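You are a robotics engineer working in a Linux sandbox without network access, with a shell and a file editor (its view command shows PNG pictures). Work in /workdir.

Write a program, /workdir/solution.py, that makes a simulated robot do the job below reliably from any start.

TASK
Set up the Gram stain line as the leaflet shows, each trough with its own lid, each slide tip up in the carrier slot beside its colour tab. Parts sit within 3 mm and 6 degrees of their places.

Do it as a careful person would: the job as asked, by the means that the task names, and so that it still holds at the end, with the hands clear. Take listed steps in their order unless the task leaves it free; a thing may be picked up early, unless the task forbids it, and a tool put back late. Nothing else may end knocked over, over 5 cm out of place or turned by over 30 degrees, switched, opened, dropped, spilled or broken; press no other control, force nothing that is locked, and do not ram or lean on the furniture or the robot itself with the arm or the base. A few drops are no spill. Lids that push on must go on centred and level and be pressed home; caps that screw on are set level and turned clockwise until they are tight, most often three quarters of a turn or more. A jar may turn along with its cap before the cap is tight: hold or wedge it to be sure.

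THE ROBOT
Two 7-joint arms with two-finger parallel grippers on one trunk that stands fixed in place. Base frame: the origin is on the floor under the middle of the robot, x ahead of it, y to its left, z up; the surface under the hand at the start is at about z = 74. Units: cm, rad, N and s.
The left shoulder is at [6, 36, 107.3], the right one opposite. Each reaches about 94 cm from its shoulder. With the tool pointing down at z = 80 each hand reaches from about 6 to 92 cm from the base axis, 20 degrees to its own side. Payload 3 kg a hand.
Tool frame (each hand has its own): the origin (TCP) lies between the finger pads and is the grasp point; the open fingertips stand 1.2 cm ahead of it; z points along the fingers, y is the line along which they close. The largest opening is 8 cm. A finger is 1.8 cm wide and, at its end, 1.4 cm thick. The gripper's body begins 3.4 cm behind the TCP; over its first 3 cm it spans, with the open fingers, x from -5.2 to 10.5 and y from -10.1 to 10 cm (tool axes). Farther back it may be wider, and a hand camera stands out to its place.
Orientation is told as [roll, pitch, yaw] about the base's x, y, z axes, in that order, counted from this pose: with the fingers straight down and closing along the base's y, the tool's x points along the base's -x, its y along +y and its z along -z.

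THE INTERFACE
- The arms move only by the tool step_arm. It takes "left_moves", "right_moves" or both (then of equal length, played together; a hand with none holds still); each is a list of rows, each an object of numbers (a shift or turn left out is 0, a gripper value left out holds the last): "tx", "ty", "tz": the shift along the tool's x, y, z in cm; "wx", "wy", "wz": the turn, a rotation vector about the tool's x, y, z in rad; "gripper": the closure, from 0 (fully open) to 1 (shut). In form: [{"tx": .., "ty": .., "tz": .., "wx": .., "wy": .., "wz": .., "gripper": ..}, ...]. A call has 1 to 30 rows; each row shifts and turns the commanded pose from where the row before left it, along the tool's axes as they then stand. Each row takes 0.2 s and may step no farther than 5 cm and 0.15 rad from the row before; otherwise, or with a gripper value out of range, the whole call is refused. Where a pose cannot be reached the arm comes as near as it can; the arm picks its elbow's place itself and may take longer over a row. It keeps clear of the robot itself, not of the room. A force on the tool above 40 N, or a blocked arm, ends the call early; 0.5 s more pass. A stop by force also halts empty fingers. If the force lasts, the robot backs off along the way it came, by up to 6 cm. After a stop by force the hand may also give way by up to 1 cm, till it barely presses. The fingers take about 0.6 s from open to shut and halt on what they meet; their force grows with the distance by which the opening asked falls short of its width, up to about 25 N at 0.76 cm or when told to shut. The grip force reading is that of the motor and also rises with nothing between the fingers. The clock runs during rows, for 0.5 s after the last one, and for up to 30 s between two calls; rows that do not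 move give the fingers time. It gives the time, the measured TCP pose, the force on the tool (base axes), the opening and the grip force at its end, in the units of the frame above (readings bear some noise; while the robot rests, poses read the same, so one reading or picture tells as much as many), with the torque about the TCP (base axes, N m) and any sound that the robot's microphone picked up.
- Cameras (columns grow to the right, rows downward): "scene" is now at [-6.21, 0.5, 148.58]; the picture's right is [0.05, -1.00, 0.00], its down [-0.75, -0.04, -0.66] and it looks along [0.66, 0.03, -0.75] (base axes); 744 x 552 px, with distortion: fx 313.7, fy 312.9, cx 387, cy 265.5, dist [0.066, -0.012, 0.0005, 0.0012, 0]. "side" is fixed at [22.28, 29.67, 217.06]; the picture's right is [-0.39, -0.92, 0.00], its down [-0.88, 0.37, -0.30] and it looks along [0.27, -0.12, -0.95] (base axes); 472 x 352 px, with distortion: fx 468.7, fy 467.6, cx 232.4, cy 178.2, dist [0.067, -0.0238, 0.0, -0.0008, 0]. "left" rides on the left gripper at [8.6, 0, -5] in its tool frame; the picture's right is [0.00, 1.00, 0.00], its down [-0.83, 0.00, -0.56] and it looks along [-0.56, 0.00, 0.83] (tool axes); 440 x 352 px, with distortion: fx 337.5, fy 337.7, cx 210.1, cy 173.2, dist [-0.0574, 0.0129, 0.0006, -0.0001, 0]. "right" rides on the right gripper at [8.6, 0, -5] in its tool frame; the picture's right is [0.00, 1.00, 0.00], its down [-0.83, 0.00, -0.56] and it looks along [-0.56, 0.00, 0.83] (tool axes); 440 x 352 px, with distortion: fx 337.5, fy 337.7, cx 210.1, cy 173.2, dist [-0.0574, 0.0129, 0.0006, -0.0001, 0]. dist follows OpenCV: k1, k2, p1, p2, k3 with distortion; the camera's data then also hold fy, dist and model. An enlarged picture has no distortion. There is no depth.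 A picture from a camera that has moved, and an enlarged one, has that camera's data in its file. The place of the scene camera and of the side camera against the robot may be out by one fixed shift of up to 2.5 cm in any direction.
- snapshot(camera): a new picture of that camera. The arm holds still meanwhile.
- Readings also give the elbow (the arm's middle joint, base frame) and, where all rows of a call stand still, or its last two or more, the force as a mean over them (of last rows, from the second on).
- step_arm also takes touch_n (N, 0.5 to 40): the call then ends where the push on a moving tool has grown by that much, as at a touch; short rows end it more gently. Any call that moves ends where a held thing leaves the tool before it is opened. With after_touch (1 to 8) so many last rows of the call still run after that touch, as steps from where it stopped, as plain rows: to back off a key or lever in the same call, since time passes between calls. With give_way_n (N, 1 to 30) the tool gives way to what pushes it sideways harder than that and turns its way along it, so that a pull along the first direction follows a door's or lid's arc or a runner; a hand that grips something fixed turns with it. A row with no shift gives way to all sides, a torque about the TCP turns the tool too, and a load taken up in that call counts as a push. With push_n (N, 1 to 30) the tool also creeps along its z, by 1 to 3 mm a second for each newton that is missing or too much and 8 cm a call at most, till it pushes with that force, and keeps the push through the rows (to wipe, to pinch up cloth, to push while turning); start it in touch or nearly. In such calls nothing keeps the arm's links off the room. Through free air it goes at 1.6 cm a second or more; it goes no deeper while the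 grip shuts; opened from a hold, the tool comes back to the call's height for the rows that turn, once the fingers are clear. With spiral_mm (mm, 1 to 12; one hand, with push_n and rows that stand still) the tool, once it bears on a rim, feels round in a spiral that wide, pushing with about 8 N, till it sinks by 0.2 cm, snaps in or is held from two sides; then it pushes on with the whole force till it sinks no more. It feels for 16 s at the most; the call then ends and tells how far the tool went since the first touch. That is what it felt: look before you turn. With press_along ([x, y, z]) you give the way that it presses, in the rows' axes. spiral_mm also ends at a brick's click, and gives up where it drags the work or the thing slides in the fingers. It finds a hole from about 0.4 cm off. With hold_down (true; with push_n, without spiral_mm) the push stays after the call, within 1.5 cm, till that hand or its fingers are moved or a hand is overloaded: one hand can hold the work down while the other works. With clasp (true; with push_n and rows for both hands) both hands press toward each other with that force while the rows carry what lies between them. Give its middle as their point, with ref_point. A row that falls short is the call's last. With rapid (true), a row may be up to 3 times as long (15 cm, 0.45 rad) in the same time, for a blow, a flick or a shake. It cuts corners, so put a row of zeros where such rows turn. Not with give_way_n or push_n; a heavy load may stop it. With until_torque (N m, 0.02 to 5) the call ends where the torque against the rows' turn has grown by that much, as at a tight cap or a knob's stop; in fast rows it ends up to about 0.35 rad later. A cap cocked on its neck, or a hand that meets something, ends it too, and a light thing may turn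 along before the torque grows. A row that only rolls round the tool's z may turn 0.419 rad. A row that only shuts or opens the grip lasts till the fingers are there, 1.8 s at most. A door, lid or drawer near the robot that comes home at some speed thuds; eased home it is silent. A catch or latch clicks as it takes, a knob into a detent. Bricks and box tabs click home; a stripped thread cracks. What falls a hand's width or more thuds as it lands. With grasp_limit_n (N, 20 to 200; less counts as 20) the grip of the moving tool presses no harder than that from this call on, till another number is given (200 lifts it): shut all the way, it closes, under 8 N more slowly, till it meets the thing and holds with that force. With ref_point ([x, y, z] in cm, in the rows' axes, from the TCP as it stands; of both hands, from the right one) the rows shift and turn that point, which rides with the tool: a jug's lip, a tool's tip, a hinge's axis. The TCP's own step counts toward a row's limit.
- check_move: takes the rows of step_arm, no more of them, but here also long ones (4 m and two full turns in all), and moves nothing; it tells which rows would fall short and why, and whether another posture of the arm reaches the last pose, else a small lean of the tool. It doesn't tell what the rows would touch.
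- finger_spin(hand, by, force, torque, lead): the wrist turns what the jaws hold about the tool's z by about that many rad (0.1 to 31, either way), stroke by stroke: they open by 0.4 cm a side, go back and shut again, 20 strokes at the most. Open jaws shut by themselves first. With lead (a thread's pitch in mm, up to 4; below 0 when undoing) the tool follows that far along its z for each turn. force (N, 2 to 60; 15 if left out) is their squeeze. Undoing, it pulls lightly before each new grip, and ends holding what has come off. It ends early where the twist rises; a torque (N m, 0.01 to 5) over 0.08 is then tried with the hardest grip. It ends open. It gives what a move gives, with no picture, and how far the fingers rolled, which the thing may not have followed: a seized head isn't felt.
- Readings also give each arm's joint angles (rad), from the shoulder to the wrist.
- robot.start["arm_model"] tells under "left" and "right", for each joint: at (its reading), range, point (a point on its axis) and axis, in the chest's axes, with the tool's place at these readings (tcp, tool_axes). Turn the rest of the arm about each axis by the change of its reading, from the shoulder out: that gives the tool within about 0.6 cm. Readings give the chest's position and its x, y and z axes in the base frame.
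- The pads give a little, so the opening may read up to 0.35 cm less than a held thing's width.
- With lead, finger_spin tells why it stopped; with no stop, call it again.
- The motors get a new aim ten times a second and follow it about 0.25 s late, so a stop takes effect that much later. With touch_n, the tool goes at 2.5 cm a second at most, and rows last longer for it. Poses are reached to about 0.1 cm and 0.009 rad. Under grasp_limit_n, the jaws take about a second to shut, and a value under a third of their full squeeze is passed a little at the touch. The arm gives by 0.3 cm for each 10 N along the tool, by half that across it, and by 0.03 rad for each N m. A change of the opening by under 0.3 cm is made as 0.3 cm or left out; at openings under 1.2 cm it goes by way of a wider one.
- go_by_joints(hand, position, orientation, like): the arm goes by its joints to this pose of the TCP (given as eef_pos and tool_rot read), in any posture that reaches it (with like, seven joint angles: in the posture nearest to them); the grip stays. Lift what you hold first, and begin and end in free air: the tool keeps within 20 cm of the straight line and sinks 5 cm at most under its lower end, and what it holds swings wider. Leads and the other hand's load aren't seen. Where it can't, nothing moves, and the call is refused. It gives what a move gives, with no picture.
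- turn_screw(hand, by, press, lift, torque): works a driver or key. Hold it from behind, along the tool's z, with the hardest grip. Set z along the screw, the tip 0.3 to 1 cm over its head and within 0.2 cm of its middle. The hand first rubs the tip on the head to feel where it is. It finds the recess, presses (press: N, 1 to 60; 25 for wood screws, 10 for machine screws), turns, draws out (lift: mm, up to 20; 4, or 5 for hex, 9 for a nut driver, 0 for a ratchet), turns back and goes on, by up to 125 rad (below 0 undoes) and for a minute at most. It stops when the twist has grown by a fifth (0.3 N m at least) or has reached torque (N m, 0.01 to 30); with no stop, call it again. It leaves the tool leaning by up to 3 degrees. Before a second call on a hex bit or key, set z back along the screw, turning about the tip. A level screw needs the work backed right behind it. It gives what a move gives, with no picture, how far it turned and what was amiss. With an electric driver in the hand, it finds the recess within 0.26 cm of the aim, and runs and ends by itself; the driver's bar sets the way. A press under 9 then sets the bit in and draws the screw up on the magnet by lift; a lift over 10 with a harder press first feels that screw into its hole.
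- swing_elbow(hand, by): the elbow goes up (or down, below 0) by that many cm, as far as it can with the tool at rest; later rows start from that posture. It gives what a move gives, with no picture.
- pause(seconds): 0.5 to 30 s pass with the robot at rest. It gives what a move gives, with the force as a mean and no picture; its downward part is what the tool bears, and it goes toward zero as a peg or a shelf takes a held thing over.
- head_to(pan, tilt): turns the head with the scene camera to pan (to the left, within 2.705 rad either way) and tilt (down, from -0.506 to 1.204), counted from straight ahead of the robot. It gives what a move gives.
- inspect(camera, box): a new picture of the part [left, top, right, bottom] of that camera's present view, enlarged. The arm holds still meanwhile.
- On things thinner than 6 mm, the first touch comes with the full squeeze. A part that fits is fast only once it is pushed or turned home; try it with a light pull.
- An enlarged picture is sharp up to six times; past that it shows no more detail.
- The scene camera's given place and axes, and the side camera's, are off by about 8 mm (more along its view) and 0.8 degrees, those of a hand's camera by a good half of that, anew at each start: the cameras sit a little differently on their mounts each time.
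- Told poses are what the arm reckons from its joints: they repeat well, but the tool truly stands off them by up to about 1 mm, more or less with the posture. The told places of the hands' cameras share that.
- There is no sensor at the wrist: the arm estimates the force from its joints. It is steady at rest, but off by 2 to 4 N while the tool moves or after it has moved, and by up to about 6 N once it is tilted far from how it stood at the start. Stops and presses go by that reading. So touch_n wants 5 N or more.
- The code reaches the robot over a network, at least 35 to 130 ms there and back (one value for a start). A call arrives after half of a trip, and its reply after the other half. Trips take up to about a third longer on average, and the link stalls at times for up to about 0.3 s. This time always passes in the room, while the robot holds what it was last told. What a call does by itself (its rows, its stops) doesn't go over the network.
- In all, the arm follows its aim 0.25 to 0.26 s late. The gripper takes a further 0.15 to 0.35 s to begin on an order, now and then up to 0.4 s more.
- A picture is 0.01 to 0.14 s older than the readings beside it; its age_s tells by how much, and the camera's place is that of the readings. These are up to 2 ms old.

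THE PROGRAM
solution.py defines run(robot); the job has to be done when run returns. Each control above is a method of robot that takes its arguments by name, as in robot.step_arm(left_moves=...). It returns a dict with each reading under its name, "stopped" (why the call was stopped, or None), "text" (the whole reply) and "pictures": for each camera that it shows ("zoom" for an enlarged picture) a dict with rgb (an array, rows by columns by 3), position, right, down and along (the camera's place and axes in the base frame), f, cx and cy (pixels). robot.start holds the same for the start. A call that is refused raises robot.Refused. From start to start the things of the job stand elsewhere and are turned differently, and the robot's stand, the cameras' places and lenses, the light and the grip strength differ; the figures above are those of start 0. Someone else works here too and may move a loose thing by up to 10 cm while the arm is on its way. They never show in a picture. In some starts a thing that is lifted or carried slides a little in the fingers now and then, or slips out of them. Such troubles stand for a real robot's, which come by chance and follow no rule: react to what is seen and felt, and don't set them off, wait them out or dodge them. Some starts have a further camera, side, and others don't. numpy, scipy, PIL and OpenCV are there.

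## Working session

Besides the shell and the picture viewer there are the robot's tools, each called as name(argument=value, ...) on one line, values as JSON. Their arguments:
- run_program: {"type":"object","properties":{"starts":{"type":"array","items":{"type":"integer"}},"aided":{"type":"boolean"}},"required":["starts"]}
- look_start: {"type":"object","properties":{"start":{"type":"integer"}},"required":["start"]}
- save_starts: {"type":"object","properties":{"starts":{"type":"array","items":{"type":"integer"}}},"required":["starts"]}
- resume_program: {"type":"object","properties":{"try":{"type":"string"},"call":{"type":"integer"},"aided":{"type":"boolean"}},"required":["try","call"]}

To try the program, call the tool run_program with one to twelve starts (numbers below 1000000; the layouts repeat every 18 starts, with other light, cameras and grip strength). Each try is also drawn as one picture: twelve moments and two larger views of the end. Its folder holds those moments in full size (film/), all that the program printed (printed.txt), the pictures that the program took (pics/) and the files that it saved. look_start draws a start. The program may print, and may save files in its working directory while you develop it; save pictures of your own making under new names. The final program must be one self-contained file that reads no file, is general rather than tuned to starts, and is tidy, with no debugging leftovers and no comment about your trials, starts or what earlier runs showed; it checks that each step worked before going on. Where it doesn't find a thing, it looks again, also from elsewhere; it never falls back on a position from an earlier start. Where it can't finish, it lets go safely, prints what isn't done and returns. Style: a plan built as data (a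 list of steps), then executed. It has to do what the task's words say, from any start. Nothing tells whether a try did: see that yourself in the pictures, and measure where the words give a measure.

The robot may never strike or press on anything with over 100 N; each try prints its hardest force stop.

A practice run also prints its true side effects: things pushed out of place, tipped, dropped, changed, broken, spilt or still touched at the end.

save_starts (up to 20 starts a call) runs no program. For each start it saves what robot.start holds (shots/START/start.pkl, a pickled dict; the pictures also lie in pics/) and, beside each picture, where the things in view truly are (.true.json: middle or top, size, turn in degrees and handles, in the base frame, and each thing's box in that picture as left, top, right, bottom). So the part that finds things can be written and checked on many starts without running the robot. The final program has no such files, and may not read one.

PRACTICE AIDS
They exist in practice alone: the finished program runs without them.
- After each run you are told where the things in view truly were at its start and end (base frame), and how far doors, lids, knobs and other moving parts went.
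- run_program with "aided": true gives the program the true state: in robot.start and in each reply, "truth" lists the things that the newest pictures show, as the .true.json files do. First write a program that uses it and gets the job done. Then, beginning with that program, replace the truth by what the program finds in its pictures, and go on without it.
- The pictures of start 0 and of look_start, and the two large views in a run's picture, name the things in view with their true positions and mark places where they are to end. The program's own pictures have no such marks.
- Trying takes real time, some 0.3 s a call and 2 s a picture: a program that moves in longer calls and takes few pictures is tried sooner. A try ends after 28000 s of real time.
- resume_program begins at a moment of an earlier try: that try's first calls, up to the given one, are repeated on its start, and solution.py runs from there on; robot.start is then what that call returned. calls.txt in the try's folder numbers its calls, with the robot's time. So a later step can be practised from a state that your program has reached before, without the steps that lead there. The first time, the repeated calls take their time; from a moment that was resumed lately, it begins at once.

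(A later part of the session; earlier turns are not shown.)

```bash
cd /workdir && ls && wc -l src/*.py devtail.py && cat build.sh && cat src/a_head.py
```

```text
__pycache__
build.sh
dev.py
devtail.py
lib0.py
meas.py
mont.py
ov.py
pics
pm.py
py
runs
shots
solution.py
src
start0
tmp
   78 src/a_head.py
  130 src/b_shapes.py
  353 src/c_vision.py
  198 src/d_hand.py
  115 src/e_parts.py
  261 src/f_scene.py
  336 src/g_job.py
  112 devtail.py
 1583 total
#!/bin/bash
cd /workdir; cat src/*.py > solution.py; if [ "$1" != final ]; then cat devtail.py >> solution.py; fi; if [ "$1" = chaos ]; then sed -i "s/^CHAOS = 0/CHAOS = 1/" solution.py; fi; python -m py_compile solution.py && python -m pyflakes solution.py 2>/dev/null | head
"""Sets up the Gram stain line: troughs, lids, drip pan, carrier and slides, in the leaflet's order.

Lengths are in cm, angles in rad, and poses are 4 x 4 matrices. Every part is found by fitting the
outline of its shape to a picture. The rack serves as the target that calibrates the cameras.
"""
import heapq
import itertools
from collections import namedtuple
from functools import lru_cache

import cv2
import numpy as np
from scipy.optimize import linear_sum_assignment
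from scipy.spatial.transform import Rotation


# ---------------------------------------------------------------- poses

def pose(shift=(0, 0, 0), turn=(0, 0, 0)):
    """The pose with this position and this rotation vector."""
    result = np.eye(4)
    result[:3, :3] = cv2.Rodrigues(np.array(turn, float))[0]
    result[:3, 3] = shift
    return result


def flat(x, y, z, yaw=0.0):
    return pose((x, y, z), (0, 0, yaw))


def nudge(six):
    return pose(six[:3], six[3:6])


def inv(frame):
    result = np.eye(4)
    result[:3, :3] = frame[:3, :3].T
    result[:3, 3] = -frame[:3, :3].T @ frame[:3, 3]
    return result


def apply(frame, points):
    return np.asarray(points, float) @ frame[:3, :3].T + frame[:3, 3]


def turn_of(frame):
    return Rotation.from_matrix(frame[:3, :3]).as_rotvec()


def yaw_of(frame):
    return float(np.arctan2(frame[1, 0], frame[0, 0]))


def tilt_of(frame):
    return float(np.arctan2(np.hypot(*frame[:2, 2]), frame[2, 2]))


def wrap(angle, period=2 * np.pi):
    return (angle + period / 2) % period - period / 2


def raised(frame, height):
    return pose((0, 0, height)) @ frame


def unit(vectors):
    return vectors / (np.linalg.norm(vectors, axis=-1, keepdims=True) + 1e-12)


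def ramp(values, zero, one):
    return np.clip((values - zero) / (one - zero), 0, 1)


def span(half, step):
    count = int(round(half / step))
    return np.arange(-count, count + 1) * step
```

```bash
cd /workdir && ls src && cat src/b_*.py src/c_*.py
```

```text
a_head.py
b_shapes.py
c_vision.py
d_hand.py
e_parts.py
f_scene.py
g_job.py
# ---------------------------------------------------------------- shapes

Block = namedtuple("Block", "low high colour upright_radius level_radius", defaults=(None, 0.0, 0.0))


def block(length, width, bottom, top, colour=None, x=0.0, y=0.0, radii=(0.0, 0.0)):
    return Block(np.array([x - length / 2, y - width / 2, bottom]),
                 np.array([x + length / 2, y + width / 2, top]), colour, *radii)


class Shape:
    """A thing made of blocks, with points strung along the edges of the blocks that have a colour.

    A part also shows its creases in a picture, and the rim of its mouth, which is a hollow block.
    """

    def __init__(self, blocks, spacing=0.25, creased=False, mouth=None):
        self.blocks, self.creased = blocks, creased
        self.lows = np.array([b.low for b in blocks])
        self.highs = np.array([b.high for b in blocks])
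        self.colours = np.array([b.colour or "" for b in blocks])
        self.colour = blocks[-1].colour
        self.size = self.highs.max(0) - self.lows.min(0)
        self.middle = pose((self.highs.max(0) + self.lows.min(0)) / 2)
        self.corners = np.array([list(itertools.product(*zip(b.low, b.high))) for b in blocks])
        rows = []
        for b in blocks + ([mouth] if mouth else []):
            for axis, ends in itertools.product(range(3), itertools.product((-1, 1), repeat=2)):
                trim = max(b.upright_radius, 0.15)
                length = b.high[axis] - b.low[axis] - 2 * trim
                if b.colour is None or length < 0.3:
                    continue
                normals = np.delete(np.eye(3), axis, 0) * np.array(ends)[:, None]
                middle = (b.low + b.high) / 2 + normals.sum(0) * (b.high - b.low) / 2
                radius = b.upright_radius if axis == 2 else b.level_radius
                if b is mouth and normals[1, 2] < 1:
                    continue
                if b is mouth:
                    normals[0] = normals[1]
                count, along, edge = int(np.ceil(length / spacing)), np.eye(3)[axis], len(rows)
                for offset in ((np.arange(count) + 0.5) / count - 0.5) * length:
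                    rows.append((middle + offset * along, along, *normals, radius, b.colour, edge))
        if rows:
            self.points, self.alongs, self.firsts, self.seconds, self.radii, self.tints, self.edges = map(
                np.array, zip(*rows))

    def cast(self, eye, targets, grow=0.0):
        """For the rays from the eye through the targets: how far on (1 = the target) they first hit, and what."""
        rays = (targets - eye)[:, None, :] + 1e-9
        near, far = (self.lows - grow - eye) / rays, (self.highs + grow - eye) / rays
        enter, leave = np.minimum(near, far).max(2), np.maximum(near, far).min(2)
        enter = np.where((enter < leave) & (enter > 0), enter, np.inf)
        return enter.min(1), enter.argmin(1)

    def distance(self, points):
        """The least distance between the blocks and points given in the shape's frame."""
        beyond = np.maximum(self.lows - points[:, None], points[:, None] - self.highs).clip(0)
        return float(np.sqrt((beyond ** 2).sum(2).min()))


def gap(shape, place, other, other_place, enough=3.0):
    """The distance between two shapes, up to `enough`. The edges of the second one must bear points."""
    relative = inv(place) @ other_place
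    corners = apply(relative, other.corners).reshape(-1, 3)
    if max((corners.min(0) - shape.highs.max(0)).max(), (shape.lows.min(0) - corners.max(0)).max()) > enough:
        return enough
    return min(enough, shape.distance(np.vstack([corners, apply(relative, other.points)])),
               other.distance(apply(inv(relative), shape.corners).reshape(-1, 3)))


# The frame of a thing lies in the middle of its underside; that of the rack on the floor of its middle bay.
BENCH_HEIGHT = 74.0
PLATE = 0.5
RIM = 1.12
BAYS = [7.6 * (2 - index) for index in range(5)]
TAB_ROW = -20.1
SLOTS = [1.5 * (2.5 - index) for index in range(6)]
HOLDERS = [5.6 * (2.5 - index) for index in range(6)]
SLIDE_FOOT = 0.8


def rack_shape():
    blocks = [block(9.52, 3.34, 0, 1.0, "black", y=TAB_ROW)]
    for y, side in itertools.product(BAYS, (-1, 1)):
        for bottom, top, wall in ((0, RIM - 0.3, 0.44), (RIM - 0.3, RIM, 0.32)):
            blocks.append(block(11.75, wall, bottom, top, "black", y=y + side * (5.76 - wall) / 2))
            blocks.append(block(wall, 5.76, bottom, top, "black", x=side * (11.75 - wall) / 2, y=y))
    return Shape(blocks, 0.6)


def trough_shape(colour):
    labels = [block(0.02, 3.86, 3.33, 4.53, "label", x=x) for x in (-5.42, 5.42) if colour != "white"]
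    return Shape(labels + [block(10.8, 4.8, 0, 6.0, colour, radii=(0.42, 0.1))], creased=True,
                 mouth=block(10.2, 4.2, 0.3, 5.97, colour))


def pan_shape(colour):
    return Shape([block(10.8, 4.8, 0, 2.2, colour, radii=(0.32, 0.1))], creased=True,
                 mouth=block(10.2, 4.2, 0.3, 2.17, colour))


def carrier_shape(colour):
    return Shape([block(9.9, 3.6, 0, 3.4, colour)], creased=True)


def lid_shape(colour):
    return Shape([block(10.1, 4.1, 0, 0.7, colour), block(10.8, 4.8, 0.7, 1.0, colour, radii=(0.1, 0.07)),
                  block(3.6, 1.4, 1.0, 2.6, colour, radii=(0.1, 0.07))], creased=True)


def slide_shape(colour):
    return Shape([block(0.1, 2.6, 0, 5.4, "glass"), block(0.1, 2.6, 5.4, 7.6, colour)], 0.12)


def finger_blocks(opening):
    taper = ((1.4, -0.9, 1.2), (1.8, -1.7, -0.9), (2.25, -2.6, -1.7), (2.7, -3.4, -2.6))
    return [block(1.8, thickness, back, front, y=side * (opening + thickness) / 2)
            for side in (-1, 1) for thickness, back, front in taper]


RACK = rack_shape()
RACK_PLATE = Shape([block(14.2, 40.7, -PLATE, -0.1, "white", x=-0.7, y=-1.35)], 1.0)
STAND = Shape([block(3.25, 34.7, 0, 0.3, "white")] + [block(2.25, 3.6, 0.3, 2.4, "white", y=y) for y in HOLDERS], 0.4)
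LEAFLET = Shape([block(0.3, 42, 0, 30, "paper")], 1.0)
LEAFLET_LEAN = pose(turn=(0, 0.52, 0))
# The gripper without its fingers, in the tool's frame: body, cable block, camera and wrist.
PALM = Shape([block(4.1, 20.4, -11, -3.4), block(3.2, 3.6, -8.3, -4.4, x=-3.6),
              block(9.1, 2.8, -8.2, -4.7, x=6.55), block(10, 10, -22, -11)])


# ---------------------------------------------------------------- seeing

# Hue (degrees), its tolerance and the least saturation, once the bench has been balanced to grey.
HUES = {"red": (1, 11, 0.4), "brown": (27, 13, 0.3), "purple": (270, 28, 0.25), "teal": (188, 22, 0.25),
        "green": (135, 32, 0.3), "pink": (331, 20, 0.2), "blue": (225, 20, 0.3), "yellow": (47, 11, 0.4),
        "orange": (22, 11, 0.45)}
# Brightness and two colour differences, the latter weighted up because shading leaves them alone.
CONTRAST_AXES = np.array([[0.33, 0.34, 0.33], [1.2, 0, -1.2], [0.8, -1.6, 0.8]], np.float32)

# An edge is faint if the same colour lies on both its sides. `worth` is how much each point counts.
Outline = namedtuple("Outline", "points alongs outwards colours faint worth")


def likeness(rgb, colour):
    """How well balanced pixels (the bench is 1, 1, 1) agree with a colour, from 0 to 1."""
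    high, low, light = rgb.max(-1), rgb.min(-1), rgb.mean(-1)
    saturation = (high - low) / (high + 0.06)
    if colour == "black":
        return ramp(light, 0.68, 0.45) * ramp(saturation, 0.4, 0.22)
    warmth = (rgb[..., 0] - rgb[..., 2]) / (light + 0.06)
    if colour == "white":
        return ramp(warmth, 0.015, 0.06) * ramp(saturation, 0.3, 0.2) * ramp(light, 0.35, 0.55)
    if colour == "paper":
        return ramp(warmth, 0.055, 0.09)
    if colour == "label":
        return ramp(saturation, 0.35, 0.2) * ramp(light, 0.3, 0.45)
    if colour == "glass":
        return ramp(light, 0.3, 0.45)
    hue = cv2.cvtColor(rgb.reshape(-1, 1, 3), cv2.COLOR_RGB2HSV)[:, 0, 0].reshape(light.shape)
    middle, tolerance, least = HUES[colour]
    off = np.abs(wrap(hue - middle, 360))
    return ramp(off, 1.4 * tolerance, 0.8 * tolerance) * ramp(saturation, 0.6 * least, least)


def contrast(first, second):
    """The difference between two colours, as a share of their brightness."""
    return np.linalg.norm((first - second) @ CONTRAST_AXES.T, axis=-1) / ((first + second).mean(-1) / 2 + 0.25)


def camera_pose(picture):
    axes = np.column_stack([picture["right"], picture["down"], picture["along"]])
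    return pose(picture["position"], Rotation.from_matrix(axes).as_rotvec())


class View:
    """A picture, balanced so that the bench is grey, and the camera that took it."""

    def __init__(self, picture, correction, bench_colour):
        self.told = camera_pose(picture)
        self.pose = self.told @ correction
        self.focal = np.array([picture["f"], picture.get("fy", picture["f"])])
        self.centre = np.array([picture["cx"], picture["cy"]])
        self.distortion = np.array(picture.get("dist", np.zeros(5)), float)
        self.rgb = (picture["rgb"] / np.asarray(bench_colour)).astype(np.float32)
        self.size = np.array(self.rgb.shape[1::-1])
        self.things = []
        self.blurred = {}

    def project(self, points, frame=None):
        """The pixels of points given in the base frame, or in `frame` as seen from the camera."""
        seen = apply(inv(self.pose) if frame is None else frame, points)
        plane = np.clip(seen[..., :2] / np.maximum(seen[..., 2:], 1e-3), -2, 2)
        x, y = plane[..., 0], plane[..., 1]
        k1, k2, p1, p2, k3 = self.distortion
        r = np.minimum(x * x + y * y, 2.5)
        gain = 1 + r * (k1 + r * (k2 + r * k3))
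        bent = [x * gain + 2 * p1 * x * y + p2 * (r + 2 * x * x), y * gain + p1 * (r + 2 * y * y) + 2 * p2 * x * y]
        return np.stack(bent, -1) * self.focal + self.centre

    def contains(self, pixels, border=3):
        return ((pixels >= border) & (pixels <= self.size - 1 - border)).all(-1)

    def pixel_size(self, point):
        return float(np.linalg.norm(point - self.pose[:3, 3]) / self.focal[0])

    def sample(self, pixels, blur):
        """The colours of the blurred picture at these pixels."""
        blur = round(blur * 5) / 5
        if blur not in self.blurred:
            self.blurred[blur] = cv2.GaussianBlur(self.rgb, (0, 0), blur)
        spots = np.asarray(pixels, np.float32).reshape(-1, 2)
        padded = np.resize(spots, (len(spots) // 1024 + 1, 1024, 2))
        values = cv2.remap(self.blurred[blur], padded, None, cv2.INTER_LINEAR, borderMode=cv2.BORDER_REPLICATE)
        return values.reshape(-1, 3)[:len(spots)].reshape(pixels.shape[:-1] + (3,))

    def hindrances(self, points, beside, owner):
        """Which points on a shape's edges lie behind other known things, and which have one of its colour beside."""
        hidden, merged = np.zeros((2, len(points)), bool)
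        for shape, place in self.things:
            if shape is not owner:
                local = inv(place)
                eye = apply(local, self.pose[:3, 3])
                hidden |= shape.cast(eye, apply(local, points), 0.08)[0] < 0.985
                if shape.colour == owner.colour and shape is not RACK_PLATE:
                    merged |= shape.cast(eye, apply(local, beside))[0] < (9 if owner.creased else 1.06)
        return hidden, merged

    def silhouette(self, shape, place, level, middle, half, cell):
        """A map of the level plane round `middle`, with ones where the shape covers it as seen from the camera."""
        eye, corners = self.pose[:3, 3], apply(place, shape.corners)
        spots = eye[:2] + (corners[..., :2] - eye[:2]) * (eye[2] - level) / np.maximum(eye[2] - corners[..., 2:], 1)
        count = int(round(half / cell))
        mask = np.zeros((2 * count + 1, 2 * count + 1), np.uint8)
        for polygon in ((spots - middle)[..., ::-1] / cell + count).clip(-9999, 9999):
            cv2.fillConvexPoly(mask, cv2.convexHull((16 * polygon).astype(np.int32)), 1, shift=4)
        return mask


def match(view, shape, place, reach, yaws, cell=0.4):
    """Shifts a shape by up to `reach` and turns it by each yaw till its colour fills its silhouette and ends there.

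    Returns the best pose and its score, which is 1 at the most.
    """
    colour, middle, level = shape.colour, place[:2, 3], place[2, 3]
    eye, top = view.pose[:3, 3], apply(place, shape.corners)[..., 2].max()
    stretch = (eye[2] - level) / max(eye[2] - top, 5)
    half = stretch * np.linalg.norm(apply(place, shape.corners)[..., :2] - middle, axis=-1).max() + 3 * cell
    half = cell * np.ceil((half + (stretch - 1) * np.linalg.norm(middle - eye[:2])) / cell)
    axis = span(reach + half, cell)
    ground = np.stack(np.broadcast_arrays(middle[0] + axis[:, None], middle[1] + axis, level), -1)
    pixels = view.project(ground)
    blur = max(0.6, 0.3 * cell / view.pixel_size(place[:3, 3]))
    fill = (likeness(view.sample(pixels, blur), colour) * view.contains(pixels, 0)).astype(np.float32)
    for other, other_place in view.things:
        if other is not shape and (colour in other.colours or other is LEAFLET):
            fill *= 1 - view.silhouette(other, other_place, level, middle, axis[-1], cell)
    best = (place, 0.0)
    for yaw in yaws if fill.sum() * cell ** 2 > 12 else ():
        turned = pose(place[:3, 3]) @ pose(turn=(0, 0, yaw)) @ pose(turn=turn_of(place))
        inside = view.silhouette(shape, turned, level, middle, half, cell)
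        band = cv2.dilate(inside, np.ones((5, 5), np.uint8)) - inside
        scores = cv2.matchTemplate(fill, (inside / inside.sum() - band / band.sum()).astype(np.float32), cv2.TM_CCORR)
        if scores.max() > best[1]:
            shift = (np.array(np.unravel_index(scores.argmax(), scores.shape)) - len(scores) // 2) * cell
            best = (pose((*shift, 0)) @ turned, float(scores.max()))
    return best


def outline(view, shape, place):
    """The points of a shape's edges that show in this view, in the shape's frame."""
    eye = apply(inv(place), view.pose[:3, 3])
    rays = unit(shape.points - eye)
    facing = np.array([(rays * shape.firsts).sum(1), (rays * shape.seconds).sum(1)])
    creased = shape.creased and view.pixel_size(place[:3, 3]) < 0.1
    creases = creased & (facing < -0.15).all(0) & (shape.radii < 0.2) & (shape.tints == shape.colour)
    keep = np.flatnonzero(creases | (facing.prod(0) < 0))
    corners, alongs, radii = shape.points[keep], shape.alongs[keep], shape.radii[keep, None]
    creases, colours, away = creases[keep], shape.tints[keep], shape.firsts[keep] + shape.seconds[keep]
    outwards = unit(np.cross(alongs, rays[keep]))
    outwards *= np.where((outwards * away).sum(1, keepdims=True) < 0, -1, 1)
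    beside = corners + outwards * max(0.04, 2 * view.pixel_size(place[:3, 3]))
    reach, struck = shape.cast(eye, beside)
    covered = shape.cast(eye, corners, -0.04)[0] < 0.995
    points = corners + radii * (np.where(creases[:, None], unit(away), outwards) - away)
    world = apply(place, points)
    hidden, merged = view.hindrances(world, apply(place, beside), shape)
    faint = creases | merged | np.isfinite(reach) & (shape.colours[struck] == colours)
    shown = ~covered & ~hidden & view.contains(view.project(world)) & (creased | ~faint)
    # The points of one edge err together, so that a long edge counts no more than eight points do.
    edges = shape.edges[keep]
    worth = np.where(faint, 0.3, 1) / np.maximum(((edges == edges[:, None]) & shown).sum(1) / 8, 1)
    return Outline(*(field[shown] for field in (points, alongs, outwards, colours, faint, worth)))


def edge_normals(view, line, seen):
    """The pixels of an outline and the unit vectors in the picture that point out of it."""
    pixels = view.project(line.points, seen)
    along = unit(view.project(line.points + 0.02 * line.alongs, seen) - pixels)
    normals = along[:, ::-1] * [1, -1]
    outward = view.project(line.points + 0.02 * line.outwards, seen) - pixels
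    return pixels, normals * np.where((normals * outward).sum(1) < 0, -1, 1)[:, None]


def plausibility(line, inner, outer):
    """How far what is seen on the two sides of an outline suits the colours that should lie there."""
    result = np.zeros(inner.shape[:-1], np.float32)
    for colour in set(line.colours):
        own = line.colours == colour
        within, beyond = likeness(inner[own], colour), likeness(outer[own], colour)
        doubt = {"white": 0.5, "glass": 0.0}.get(colour, 0.85)
        if colour == "black":
            doubt *= ramp(outer[own].mean(-1) / (inner[own].mean(-1) + 0.02), 1.5, 1.15)
        result[own] = np.where(line.faint[own, None], 0.1 + 0.45 * (within + beyond),
                               (0.1 + 0.9 * within) * (1 - doubt * beyond))
    return result


def rate(view, shape, place, trials, slack, most=120):
    """Rates trial poses near `place` from 0 to 1, by the edges found within `slack` pixels of their outline."""
    line = outline(view, shape, place)
    if len(line.points) < 8:
        return np.zeros(len(trials))
    line = Outline(*(field[::len(line.points) // most + 1] for field in line))
    camera = inv(view.pose)
    normals = edge_normals(view, line, camera @ place)[1][:, None, :]
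    moved = np.einsum("tij,nj->nti", trials[:, :3, :3], line.points) + trials[:, :3, 3]
    pixels = view.project(moved, camera)
    inner, outer = (view.sample(pixels + side * slack * normals, max(0.8, 0.45 * slack)) for side in (-1, 1))
    step = contrast(inner, outer)
    clear = np.where(np.isin(line.colours, ("white", "glass")) | line.faint, 0.08, 0.35)[:, None]
    evidence = step / (step + 0.3 * clear) * plausibility(line, inner, outer)
    return line.worth @ (evidence * view.contains(pixels, 0)) / line.worth.sum()


def narrow_down(views, shape, locate, spread, rounds=4):
    """A rough search for the parameters, expected within `spread` of zero, that `locate` turns into a shape's pose."""
    random = np.random.default_rng(0)
    best = np.zeros(len(spread))
    for width, slack in zip(np.geomspace(1.2, 0.6 / rounds, rounds), np.geomspace(7 + rounds / 2, 3, rounds)):
        trials = np.vstack([best, best + width * np.asarray(spread) * random.standard_normal((300, len(spread)))])
        places = np.array([locate(trial) for trial in trials])
        scores = np.mean([rate(view, shape, places[0], places, slack) for view in views], 0)
        best = trials[(scores - 0.004 * ((trials / np.maximum(spread, 1e-6)) ** 2).sum(1)).argmax()]
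    return best


def find_edges(view, line, seen, reach):
    """Looks across an outline for the true edge: its pixels, the normals and a weight for each."""
    pixels, normals = edge_normals(view, line, seen)
    offsets = span(reach + 1, 0.5)
    across = pixels[:, None] + offsets[:, None] * normals[:, None]
    lengthwise = span(3, 1)[:, None] * (normals[:, ::-1] * [1, -1])[:, None]
    profile = view.sample(across[:, :, None] + lengthwise[:, None], 0.6).mean(2)
    change = np.linalg.norm((profile[:, 2:] - profile[:, :-2]) @ CONTRAST_AXES.T, axis=-1)
    strength = change / (profile.mean((1, 2))[:, None] + 0.25)
    spots, offsets = across[:, 2:-2], offsets[2:-2]
    before, here, after = strength[:, :-2], strength[:, 1:-1], strength[:, 2:]
    suits = plausibility(line, *(view.sample(spots + side * normals[:, None], 0.8) for side in (-2.2, 2.2)))
    merit = (here > before) * (here >= after) * np.sqrt(here) * suits * np.exp(-0.5 * (offsets / reach) ** 2)
    best = (np.arange(len(pixels)), merit.argmax(1))
    fraction = 0.5 * (after[best] - before[best]) / np.maximum(2 * here[best] - after[best] - before[best], 1e-6)
    found = pixels + (offsets[best[1]] + 0.5 * np.clip(fraction, -0.5, 0.5))[:, None] * normals
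    weights = ramp(here[best], 0.008, 0.03) * ramp(suits[best], 0.03, 0.3) * (merit[best] > 0)
    return found, normals, weights * view.contains(found)


def fit(sights, spread, reaches=(5, 3, 2), start=None):
    """Finds the parameters that lay outlines on edges.

    A sight is (view, shape, locate); locate(parameters) gives the poses of the camera and of the shape.
    The parameters are expected within `spread` of zero. Returns them, and for each sight the share of
    its outline that lies on an edge.
    """
    spread = np.asarray(spread, float)
    free = np.flatnonzero(spread)
    values = np.zeros(len(spread)) if start is None else np.array(start, float)

    def misses(parameters):
        parts = []
        for (view, _, locate), (line, found, normals, _) in zip(sights, matches):
            camera, place = locate(parameters)
            parts.append(((view.project(line.points, inv(camera) @ place) - found) * normals).sum(1))
        return parts

    for reach in reaches:
        matches = []
        for view, shape, locate in sights:
            camera, place = locate(values)
            line = outline(view, shape, view.pose @ inv(camera) @ place)
            edges = (find_edges(view, line, inv(camera) @ place, reach) if len(line.points)
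                     else (np.zeros((0, 2)), np.zeros((0, 2)), np.zeros(0)))
            matches.append((line, *edges))
        trust = np.concatenate([weights * line.worth for line, _, _, weights in matches])
        for scale in (0.5 * reach, 0.35 * reach, 0.25 * reach, 0.25 * reach):
            miss = np.concatenate(misses(values))
            slopes = np.column_stack([(np.concatenate(misses(values + 1e-4 * np.eye(len(spread))[k])) - miss) / 1e-4
                                      for k in free])
            weighted = slopes.T * (0.5 * trust / (1 + (miss / scale) ** 2))
            stiffness = 1 / spread[free] ** 2
            values[free] -= np.linalg.solve(weighted @ slopes + np.diag(stiffness),
                                            weighted @ miss + stiffness * values[free])
    shares = [float(line.worth @ (weights * (np.abs(miss) < 1.4 + 1.2 * line.faint)) / max(line.worth.sum(), 10))
              for (line, _, _, weights), miss in zip(matches, misses(values))]
    return values, shares


def settle(view, shape, place, spread, reaches=(4, 3, 2), pivot=None):
    """Fits a shape that is within `spread` of a pose, along the axes of the pivot (by default level ones).

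    Returns its pose and the share of its outline that fits.
    """
    pivot = flat(*place[:3, 3], yaw_of(place)) if pivot is None else pivot
    offset = inv(pivot) @ place
    values, shares = fit([(view, shape, lambda v: (view.pose, pivot @ nudge(v) @ offset))], spread, reaches)
    return pivot @ nudge(values) @ offset, shares[0]


def track(view, shape, place, spread, pivot=None):
    """As settle, for a shape whose outline may lie many pixels off."""
    pivot = flat(*place[:3, 3], yaw_of(place)) if pivot is None else pivot
    offset = inv(pivot) @ place
    sights = [(view, shape, lambda v: (view.pose, pivot @ nudge(v) @ offset))]
    values, shares = fit(sights, spread)
    if shares[0] < 0.85:
        start = narrow_down([view], shape, lambda v: pivot @ nudge(v) @ offset, spread)
        far_values, far_shares = fit(sights, spread, start=start)
        if far_shares[0] > shares[0] + 0.12:
            values, shares = far_values, far_shares
    return pivot @ nudge(values) @ offset, shares[0]


def displacement(view, shape, first, second):
    """How many pixels the outline of a shape moves across itself between two poses, at its 15 % that move most."""
    line, camera = outline(view, shape, second), inv(view.pose)
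    pixels, normals = edge_normals(view, line, camera @ second)
    return np.quantile(np.abs(((view.project(line.points, camera @ first) - pixels) * normals).sum(1)), 0.85)


def read_colours(view, patches, names):
    """Shares out the colour names among patches of points. Returns them in that order, and the poorest likeness."""
    table = np.array([[likeness(view.sample(view.project(patch), 1.0), name).mean() for name in names]
                      for patch in patches])
    rows, columns = linear_sum_assignment(-table)
    return [names[column] for column in columns], table[rows, columns].min()


def search(view, shape, places, reach, cell=0.5):
    """Looks for a shape within `reach` of the poses, turned any way. Returns the best pose and its merit."""
    half_turn = np.arange(12) * np.pi / 12
    leads = sorted((match(view, shape, place, reach, half_turn, cell) for place in places), key=lambda m: -m[1])
    best = (None, 0.0)
    for place, score in leads[:3]:
        if score > 0.25:
            place, score = match(view, shape, place, 1.5, span(0.2, 0.04), 0.25)
            place, share = settle(view, shape, place, (0.4, 0.4, 0, 0, 0, 0.05), (6, 4, 2))
            best = max(best, (place, score * share), key=lambda m: m[1])
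    return best


def align(views, shape, place, spread, rounds=0):
    """Fits a shape to several views, with a spread along the base's axes. Returns its pose and the share that fits."""
    pivot = pose((place @ shape.middle)[:3, 3])
    offset = inv(pivot) @ place
    start = narrow_down(views, shape, lambda v: pivot @ nudge(v) @ offset, spread, rounds) if rounds else None
    values, shares = fit([(view, shape, lambda v, view=view: (view.pose, pivot @ nudge(v) @ offset)) for view in views],
                         spread, (8, 5, 3, 2), start)
    place = pivot @ nudge(values) @ offset
    worths = [outline(view, shape, place).worth.sum() + 1e-6 for view in views]
    return place, float(np.dot(shares, worths) / max(sum(worths), 40))


def unevenness(views, shape, place):
    """How much detail the top face of a shape shows, as a mouth or slots do; None if it is not seen."""
    half = shape.size[:2] / 2 - 0.25
    points = apply(place, [(x, y, shape.size[2]) for x in span(half[0], 0.1) for y in span(half[1], 0.1)])
    results = []
    for view in views:
        pixels = view.project(points)
        shown = view.contains(pixels) & ~view.hindrances(points, points, shape)[0]
        if unit(view.pose[:3, 3] - points.mean(0)) @ place[:3, 2] > 0.3 and shown.mean() > 0.4:
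            fine, coarse = (view.sample(pixels[shown], blur) for blur in (1.0, 2.4))
            results.append(contrast(fine, coarse).mean())
    return max(results, default=None)
```

```bash
cd /workdir && cat src/d_*.py src/e_*.py
```

```text
# ---------------------------------------------------------------- moving

DOWN = pose(turn=(0, np.pi, 0))
CAMERA_MOUNT = pose((8.615, 0, -5), (0, -0.5968, 0)) @ flat(0, 0, 0, np.pi / 2)
FULL_OPENING = 8.0
TOUCH = 7.0
MOST_LEAN = 1.12


class Trouble(Exception):
    """Something did not go as it should."""


def tool_pose(x, y, z, roll=0.0, pitch=0.0, yaw=0.0):
    return pose((x, y, z), Rotation.from_euler("xyz", (roll, pitch, yaw)).as_rotvec()) @ DOWN


def backed(tool, distance):
    return tool @ pose((0, 0, -distance))


def at_height(frame, height):
    return raised(frame, height - frame[2, 3])


def rows_between(poses):
    steps = [inv(before) @ after for before, after in zip(poses, poses[1:])]
    return [dict(zip(("tx", "ty", "tz", "wx", "wy", "wz"), map(float, (*step[:3, 3], *turn_of(step)))))
            for step in steps]


@lru_cache(maxsize=None)
def gripper_shape(opening):
    return Shape(PALM.blocks + finger_blocks(opening))


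class Camera:
    """What is known about one camera: how it sits on its mount and how it shows the bench."""

    def __init__(self):
        self.correction = np.eye(4)
        self.bench_colour = np.ones(3)

    def view(self, picture):
        return View(picture, self.correction, self.bench_colour)

    def balance(self, picture, points):
        """Takes the prevailing colour at these points for that of the bench."""
        view = View(picture, self.correction, np.ones(3))
        pixels = view.project(points)
        colours = view.sample(pixels, 1.5)[view.contains(pixels)]
        if len(colours) < 20:
            return
        chosen = colours
        for tolerance in (0.5, 0.25, 0.15):
            apart = contrast(colours / np.median(chosen, 0).clip(1), np.ones(3))
            chosen = colours[apart <= max(tolerance, np.quantile(apart, 0.2))]
        self.bench_colour = chosen.mean(0).clip(1)


class Hand:
    """One arm with its gripper and camera. `aim` is the pose that the tool was last sent to."""

    def __init__(self, robot, name):
        self.robot, self.name = robot, name
        self.side = 1 if name == "left" else -1
        self.shoulder = np.add(robot.start["chest position"], robot.start["arm_model"][name]["point"][0])
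        self.rest = tool_pose(self.shoulder[0] + 26, self.shoulder[1] + 14 * self.side, BENCH_HEIGHT + 30)
        self.camera = Camera()
        self.load = self.held = self.origin = None
        self.read(robot.start)
        self.aim = self.measured

    def read(self, reply):
        self.measured = tool_pose(*reply[self.name + "_eef_pos"], *reply[self.name + "_tool_rot"])
        self.opening = reply[self.name + "_opening"]
        self.elbow = np.array(reply[self.name + "_elbow"])

    def shape(self):
        return gripper_shape(round(self.opening, 1))

    def easy_yaw(self, tool):
        """The yaw at which the wrist stands in the middle of its range."""
        x, y = tool[:2, 3] - self.shoulder[:2]
        return np.arctan2(y, x) - self.side * np.pi / 4

    def coordinates(self, tool):
        roll, pitch, yaw = Rotation.from_matrix((tool @ DOWN)[:3, :3]).as_euler("xyz")
        easy = self.easy_yaw(tool)
        return np.array([*tool[:3, 3], roll, pitch, easy + wrap(yaw - easy)])

    def strain(self, tool):
        """How awkward a tool pose is for the arm: 0 if it is easy, infinite if it is out of reach."""
        if -tool[2, 2] < np.cos(MOST_LEAN):
            return np.inf
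        flange = tool[:3, 3] - 20.7 * tool[:3, 2] - self.shoulder
        along = flange @ tool[:3, 2]
        stretch = np.hypot(along, np.linalg.norm(flange - along * tool[:3, 2]) - 8.8)
        twist = abs(wrap(yaw_of(tool @ DOWN) - self.easy_yaw(tool)))
        if stretch > 70.5 or twist > 2.6:
            return np.inf
        return float(1.5 * ramp(stretch, 66, 70.5) + 2 * ramp(stretch, 28, 18) + 1.5 * ramp(twist, 1.6, 2.6)
                     + 1.5 * tilt_of(tool @ DOWN))

    def effort(self, tool):
        """The strain of taking or leaving something with this tool pose."""
        strain = self.strain(tool)
        return max(strain, self.strain(raised(tool, 8))) if np.isfinite(strain) else strain

    def reaches(self, place):
        return np.isfinite(self.effort(tool_pose(*raised(place, 5)[:3, 3], yaw=self.easy_yaw(place))))

    def leg(self, start, end, stride):
        """The poses along a straight way that begins and ends gently and never winds the wrist past its range."""
        first, last = self.coordinates(start), self.coordinates(end)
        length = max(np.linalg.norm((last - first)[:3]) / stride, np.linalg.norm((last - first)[3:]) / 0.125)
        if length < 0.002:
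            return []
        count = int(np.ceil(length)) + 2
        speeds = np.minimum(np.arange(1, count + 1), np.arange(count, 0, -1)).clip(max=3)
        return [tool_pose(*(first + share * (last - first))) for share in np.cumsum(speeds) / speeds.sum()]

    def can_follow(self, waypoints):
        poses = [self.aim]
        for waypoint in waypoints:
            way = self.leg(poses[-1], waypoint, 20)
            poses += way[:-1][3::8] + [waypoint]
        reply = self.robot.check_move(**{self.name + "_moves": rows_between(poses)[:30]})
        return "fall short" not in reply["text"]

    def play(self, poses, opening=None, **options):
        """Takes the tool through the poses. Returns whether a touch ended that."""
        rows = rows_between([self.aim] + poses)
        if opening is not None:
            rows[0]["gripper"] = float(1 - opening / FULL_OPENING)
        reply = self.robot.step_arm(**{self.name + "_moves": rows}, **options)
        self.read(reply)
        miss = inv(poses[-1]) @ self.measured
        short = max(np.linalg.norm(miss[:3, 3]), 15 * np.linalg.norm(turn_of(miss)))
        self.aim = self.measured if reply["stopped"] or short > 0.6 else poses[-1]
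        if reply["stopped"] and "left the tool" in reply["stopped"]:
            raise Trouble(f"it slipped out of the {self.name} hand")
        if reply["stopped"] and "touch_n" in options:
            return True
        if reply["stopped"] or short > 1.5:
            raise Trouble(f"the {self.name} arm was stopped or fell short ({reply['stopped']})")
        return False

    def move(self, waypoints, stride=4.5, opening=None):
        """Goes through the waypoints in free air."""
        queue, start = [], self.aim
        for waypoint in waypoints:
            way, start = self.leg(start, waypoint, stride), waypoint
            if queue and len(queue) + len(way) > 29:
                self.play(queue, opening)
                queue = []
            queue += way
            while len(queue) > 29:
                self.play(queue[:29], opening)
                queue = queue[29:]
        self.play(queue + [start], opening)

    def feel(self, waypoints, stride=0.5, touch=TOUCH):
        """Goes slowly through the waypoints. Returns whether it met something on the way."""
        corners, poses = [self.coordinates(tool) for tool in [self.aim] + waypoints], []
        for first, last in zip(corners, corners[1:]):
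            count = int(max(np.linalg.norm((last - first)[:3]) / stride, np.linalg.norm((last - first)[3:]) / 0.04)) + 1
            poses += [tool_pose(*(first + share * (last - first))) for share in np.arange(1, count + 1) / count]
        return any(self.play(poses[index:index + 30], touch_n=touch) for index in range(0, len(poses), 30))

    def feel_round(self):
        """Presses the load down lightly and feels in a spiral for the way in."""
        self.read(self.robot.step_arm(**{self.name + "_moves": [{}, {}]}, push_n=10, spiral_mm=5,
                                      press_along=[-float(share) for share in self.aim[2, :3]]))
        self.aim = self.measured

    def raise_elbow(self):
        """The elbow drifts to one side as the arm works, till a joint runs out of range. This swings it up again."""
        ahead, elbow = unit((backed(self.aim, 20.7)[:3, 3] - self.shoulder)[:2]), self.elbow - self.shoulder
        if abs(ahead[0] * elbow[1] - ahead[1] * elbow[0]) > 8:
            self.read(self.robot.swing_elbow(hand=self.name, by=40))

    def grip(self, opening, **options):
        row = {"gripper": float(np.clip(1 - opening / FULL_OPENING, 0, 1))}
        self.read(self.robot.step_arm(**{self.name + "_moves": [row]}, **options))

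    def picture(self):
        """A picture from the hand's camera. Its pose also tells that of the tool, more finely than the readings."""
        picture = self.robot.snapshot(camera=self.name)["pictures"][self.name]
        self.aim = camera_pose(picture) @ inv(CAMERA_MOUNT)
        return picture

    def facing(self, target, distance, yaw, pitch):
        """The tool pose from which the camera looks straight at a point."""
        tool = tool_pose(0, 0, 0, 0, pitch, yaw)
        return pose(target - apply(tool @ CAMERA_MOUNT, (0, 0, distance))) @ tool


# ---------------------------------------------------------------- the parts

HALF_TURN = flat(0, 0, 0, np.pi)
ON_END, ON_SIDE = pose(turn=(0, np.pi / 2, 0)), pose(turn=(np.pi / 2, 0, 0))

Grip = namedtuple("Grip", "tcp width cost")
# entry: how deep the part sinks into its seat; room: how much wider the fingers open; squeeze: their force limit.
Kind = namedtuple("Kind", "make_shape grips entry room squeeze", defaults=(1.2, 200))


def top_grips(width, tips, offsets, yaw=0.0, cost=0.0):
    """Ways to take a part by two faces `width` apart, with the fingertips down to the height `tips` on it."""
    result = []
    for offset, lean in itertools.product(offsets, (0, -0.1, 0.1, -0.2, 0.2, -0.3, 0.3, -0.42, 0.42)):
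        tcp = tool_pose(offset, 0, tips + 1.2 * np.cos(lean) + 0.9 * abs(np.sin(lean)), 0, lean, yaw)
        result += [Grip(side @ tcp, width, cost + 0.1 * abs(offset)) for side in (np.eye(4), HALF_TURN)]
    return result


def box_grips(length, width, height, rolls=(np.eye(4), ON_SIDE)):
    """Ways to take a box that lies any way up, by two long faces, from all round their edges."""
    result = []
    for roll, angle in itertools.product(rolls, np.arange(24) * np.pi / 12):
        _, across, deep = np.abs(roll[:3, :3] @ (length, width, height))
        for x, z in itertools.product((-1, 0, 1), repeat=2):
            if x * np.sin(angle) + z * np.cos(angle) > 0.6 * np.hypot(x, z) + 0.01:
                tcp = pose((x * (length / 2 - 0.8), 0, z * max(deep / 2 - 0.8, 0.6)), (0, angle, 0)) @ DOWN
                result += [Grip(pose((0, 0, height / 2)) @ roll @ tcp @ side, across, 3 + 0.3 * abs(x))
                           for side in (np.eye(4), HALF_TURN)]
    return result


def wall_grips(height):
    """Ways to take an open box by an end wall, with one finger in its mouth."""
    return [Grip(side @ pose((x, 0.35 * np.tan(lean), height - 0.6), (lean, 0, 0)) @ tool_pose(0, 0, 0, yaw=np.pi / 2),
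                 0.3, 3) for x in (-5.25, 5.25) for lean in span(0.75, 0.15) for side in (np.eye(4), HALF_TURN)]


KINDS = {
    "trough": Kind(trough_shape, top_grips(4.8, 4.1, (0, -1.7, 1.7, -3.3, 3.3))
                   + box_grips(10.8, 4.8, 6.0) + wall_grips(6.0), RIM),
    "lid": Kind(lid_shape, top_grips(1.4, 1.25, (0, -0.8, 0.8)) + top_grips(3.6, 1.25, (0,), np.pi / 2, 0.8)
                + box_grips(10.8, 4.8, 1.7, [np.eye(4)]), 0.7),
    "drip pan": Kind(pan_shape, top_grips(4.8, 1.35, (0, -3.3, 3.3)) + top_grips(0.3, 1.35, (-5.25, 5.25), np.pi / 2)
                     + box_grips(10.8, 4.8, 2.2) + wall_grips(2.2), RIM),
    "carrier": Kind(carrier_shape, top_grips(3.6, 2.2, (0, -2, 2, -4, 4))
                    + top_grips(3.6, 2.65, (0, -2, 2, -4, 4), cost=1) + box_grips(9.9, 3.6, 3.4), 1.9, room=0.8),
    "slide": Kind(slide_shape, top_grips(2.6, 5.95, (0,)), 3.0, squeeze=20),
}

# The part of this kind and colour goes to `seat`, which is a pose on the rack, once `after` is in its place.
Step = namedtuple("Step", "kind colour seat after")


def make_plan(tab_colours):
    """The leaflet's steps. The slides go in from the far slot to the near one, each beside the tab of its colour."""
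    stains = list(zip(("purple", "brown", "white", "red"), BAYS))
    return ([Step("trough", colour, flat(0, bay, 0), None) for colour, bay in stains]
            + [Step("lid", colour, flat(0, bay, 5.3), ("trough", colour)) for colour, bay in stains]
            + [Step("drip pan", "teal", flat(0, BAYS[4], 0), None),
               Step("carrier", "black", flat(0, BAYS[4], 0.3), ("drip pan", "teal"))]
            + [Step("slide", colour, flat(slot, BAYS[4], 0.7), ("carrier", "black"))
               for colour, slot in zip(tab_colours, SLOTS)])


class Part:
    """A loose part and its step of the plan. `place` is where it was last seen, and None while it is in a hand."""

    def __init__(self, step):
        self.step, self.kind = step, KINDS[step.kind]
        self.name = f"{step.colour} {step.kind}"
        self.shape = self.kind.make_shape(step.colour)
        self.is_slide = step.kind == "slide"
        self.place = None
        self.lost = False
        self.seated = False
        self.tried = []
        # The ways in which it can lie on the bench, in the order of how much it takes to set it upright.
        turns = [np.eye(4)] if step.kind in ("lid", "slide") else [np.eye(4), ON_END, ON_SIDE, ON_SIDE @ ON_SIDE]
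        rests = [turn @ inv(self.shape.middle) for turn in turns]
        self.rests = [raised(rest, -lowest(self.shape, rest)) for rest in rests]

    def nearest_rest(self, place):
        """The number of the rest that is most like a pose, and that rest turned end for end if need be."""
        options = [(number, rest @ side) for number, rest in enumerate(self.rests) for side in (np.eye(4), HALF_TURN)]
        return min(options, key=lambda option: tilt_of(place @ inv(option[1])))

    def flattened(self, place, level):
        """The pose laid quite flat on the bench, or None if it leans or is raised."""
        rest = self.nearest_rest(place)[1]
        spot = place @ inv(rest)
        if tilt_of(spot) < 0.05 and spot[2, 3] < level + 0.3:
            return flat(*spot[:2, 3], level, yaw_of(spot)) @ rest
        return None

    def fits(self, seat, place):
        """Whether a pose is as near to the seat as that of a part that sits in it."""
        error = inv(seat) @ turned_like(place, seat)
        play, lean = (0.4, 0.09) if self.is_slide or self.step.kind == "carrier" else (0.3, 0.04)
        return np.abs(error[:2, 3]).max() < play and abs(error[2, 3]) < 0.35 and tilt_of(error) < lean


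def lowest(shape, place):
    return apply(place, shape.corners)[..., 2].min()


def highest(shape, place):
    return apply(place, shape.corners)[..., 2].max()


def turned_like(place, reference):
    """The pose, or the same turned end for end, whichever is more like the reference."""
    return place if place[:3, 0] @ reference[:3, 0] >= 0 else place @ HALF_TURN
```

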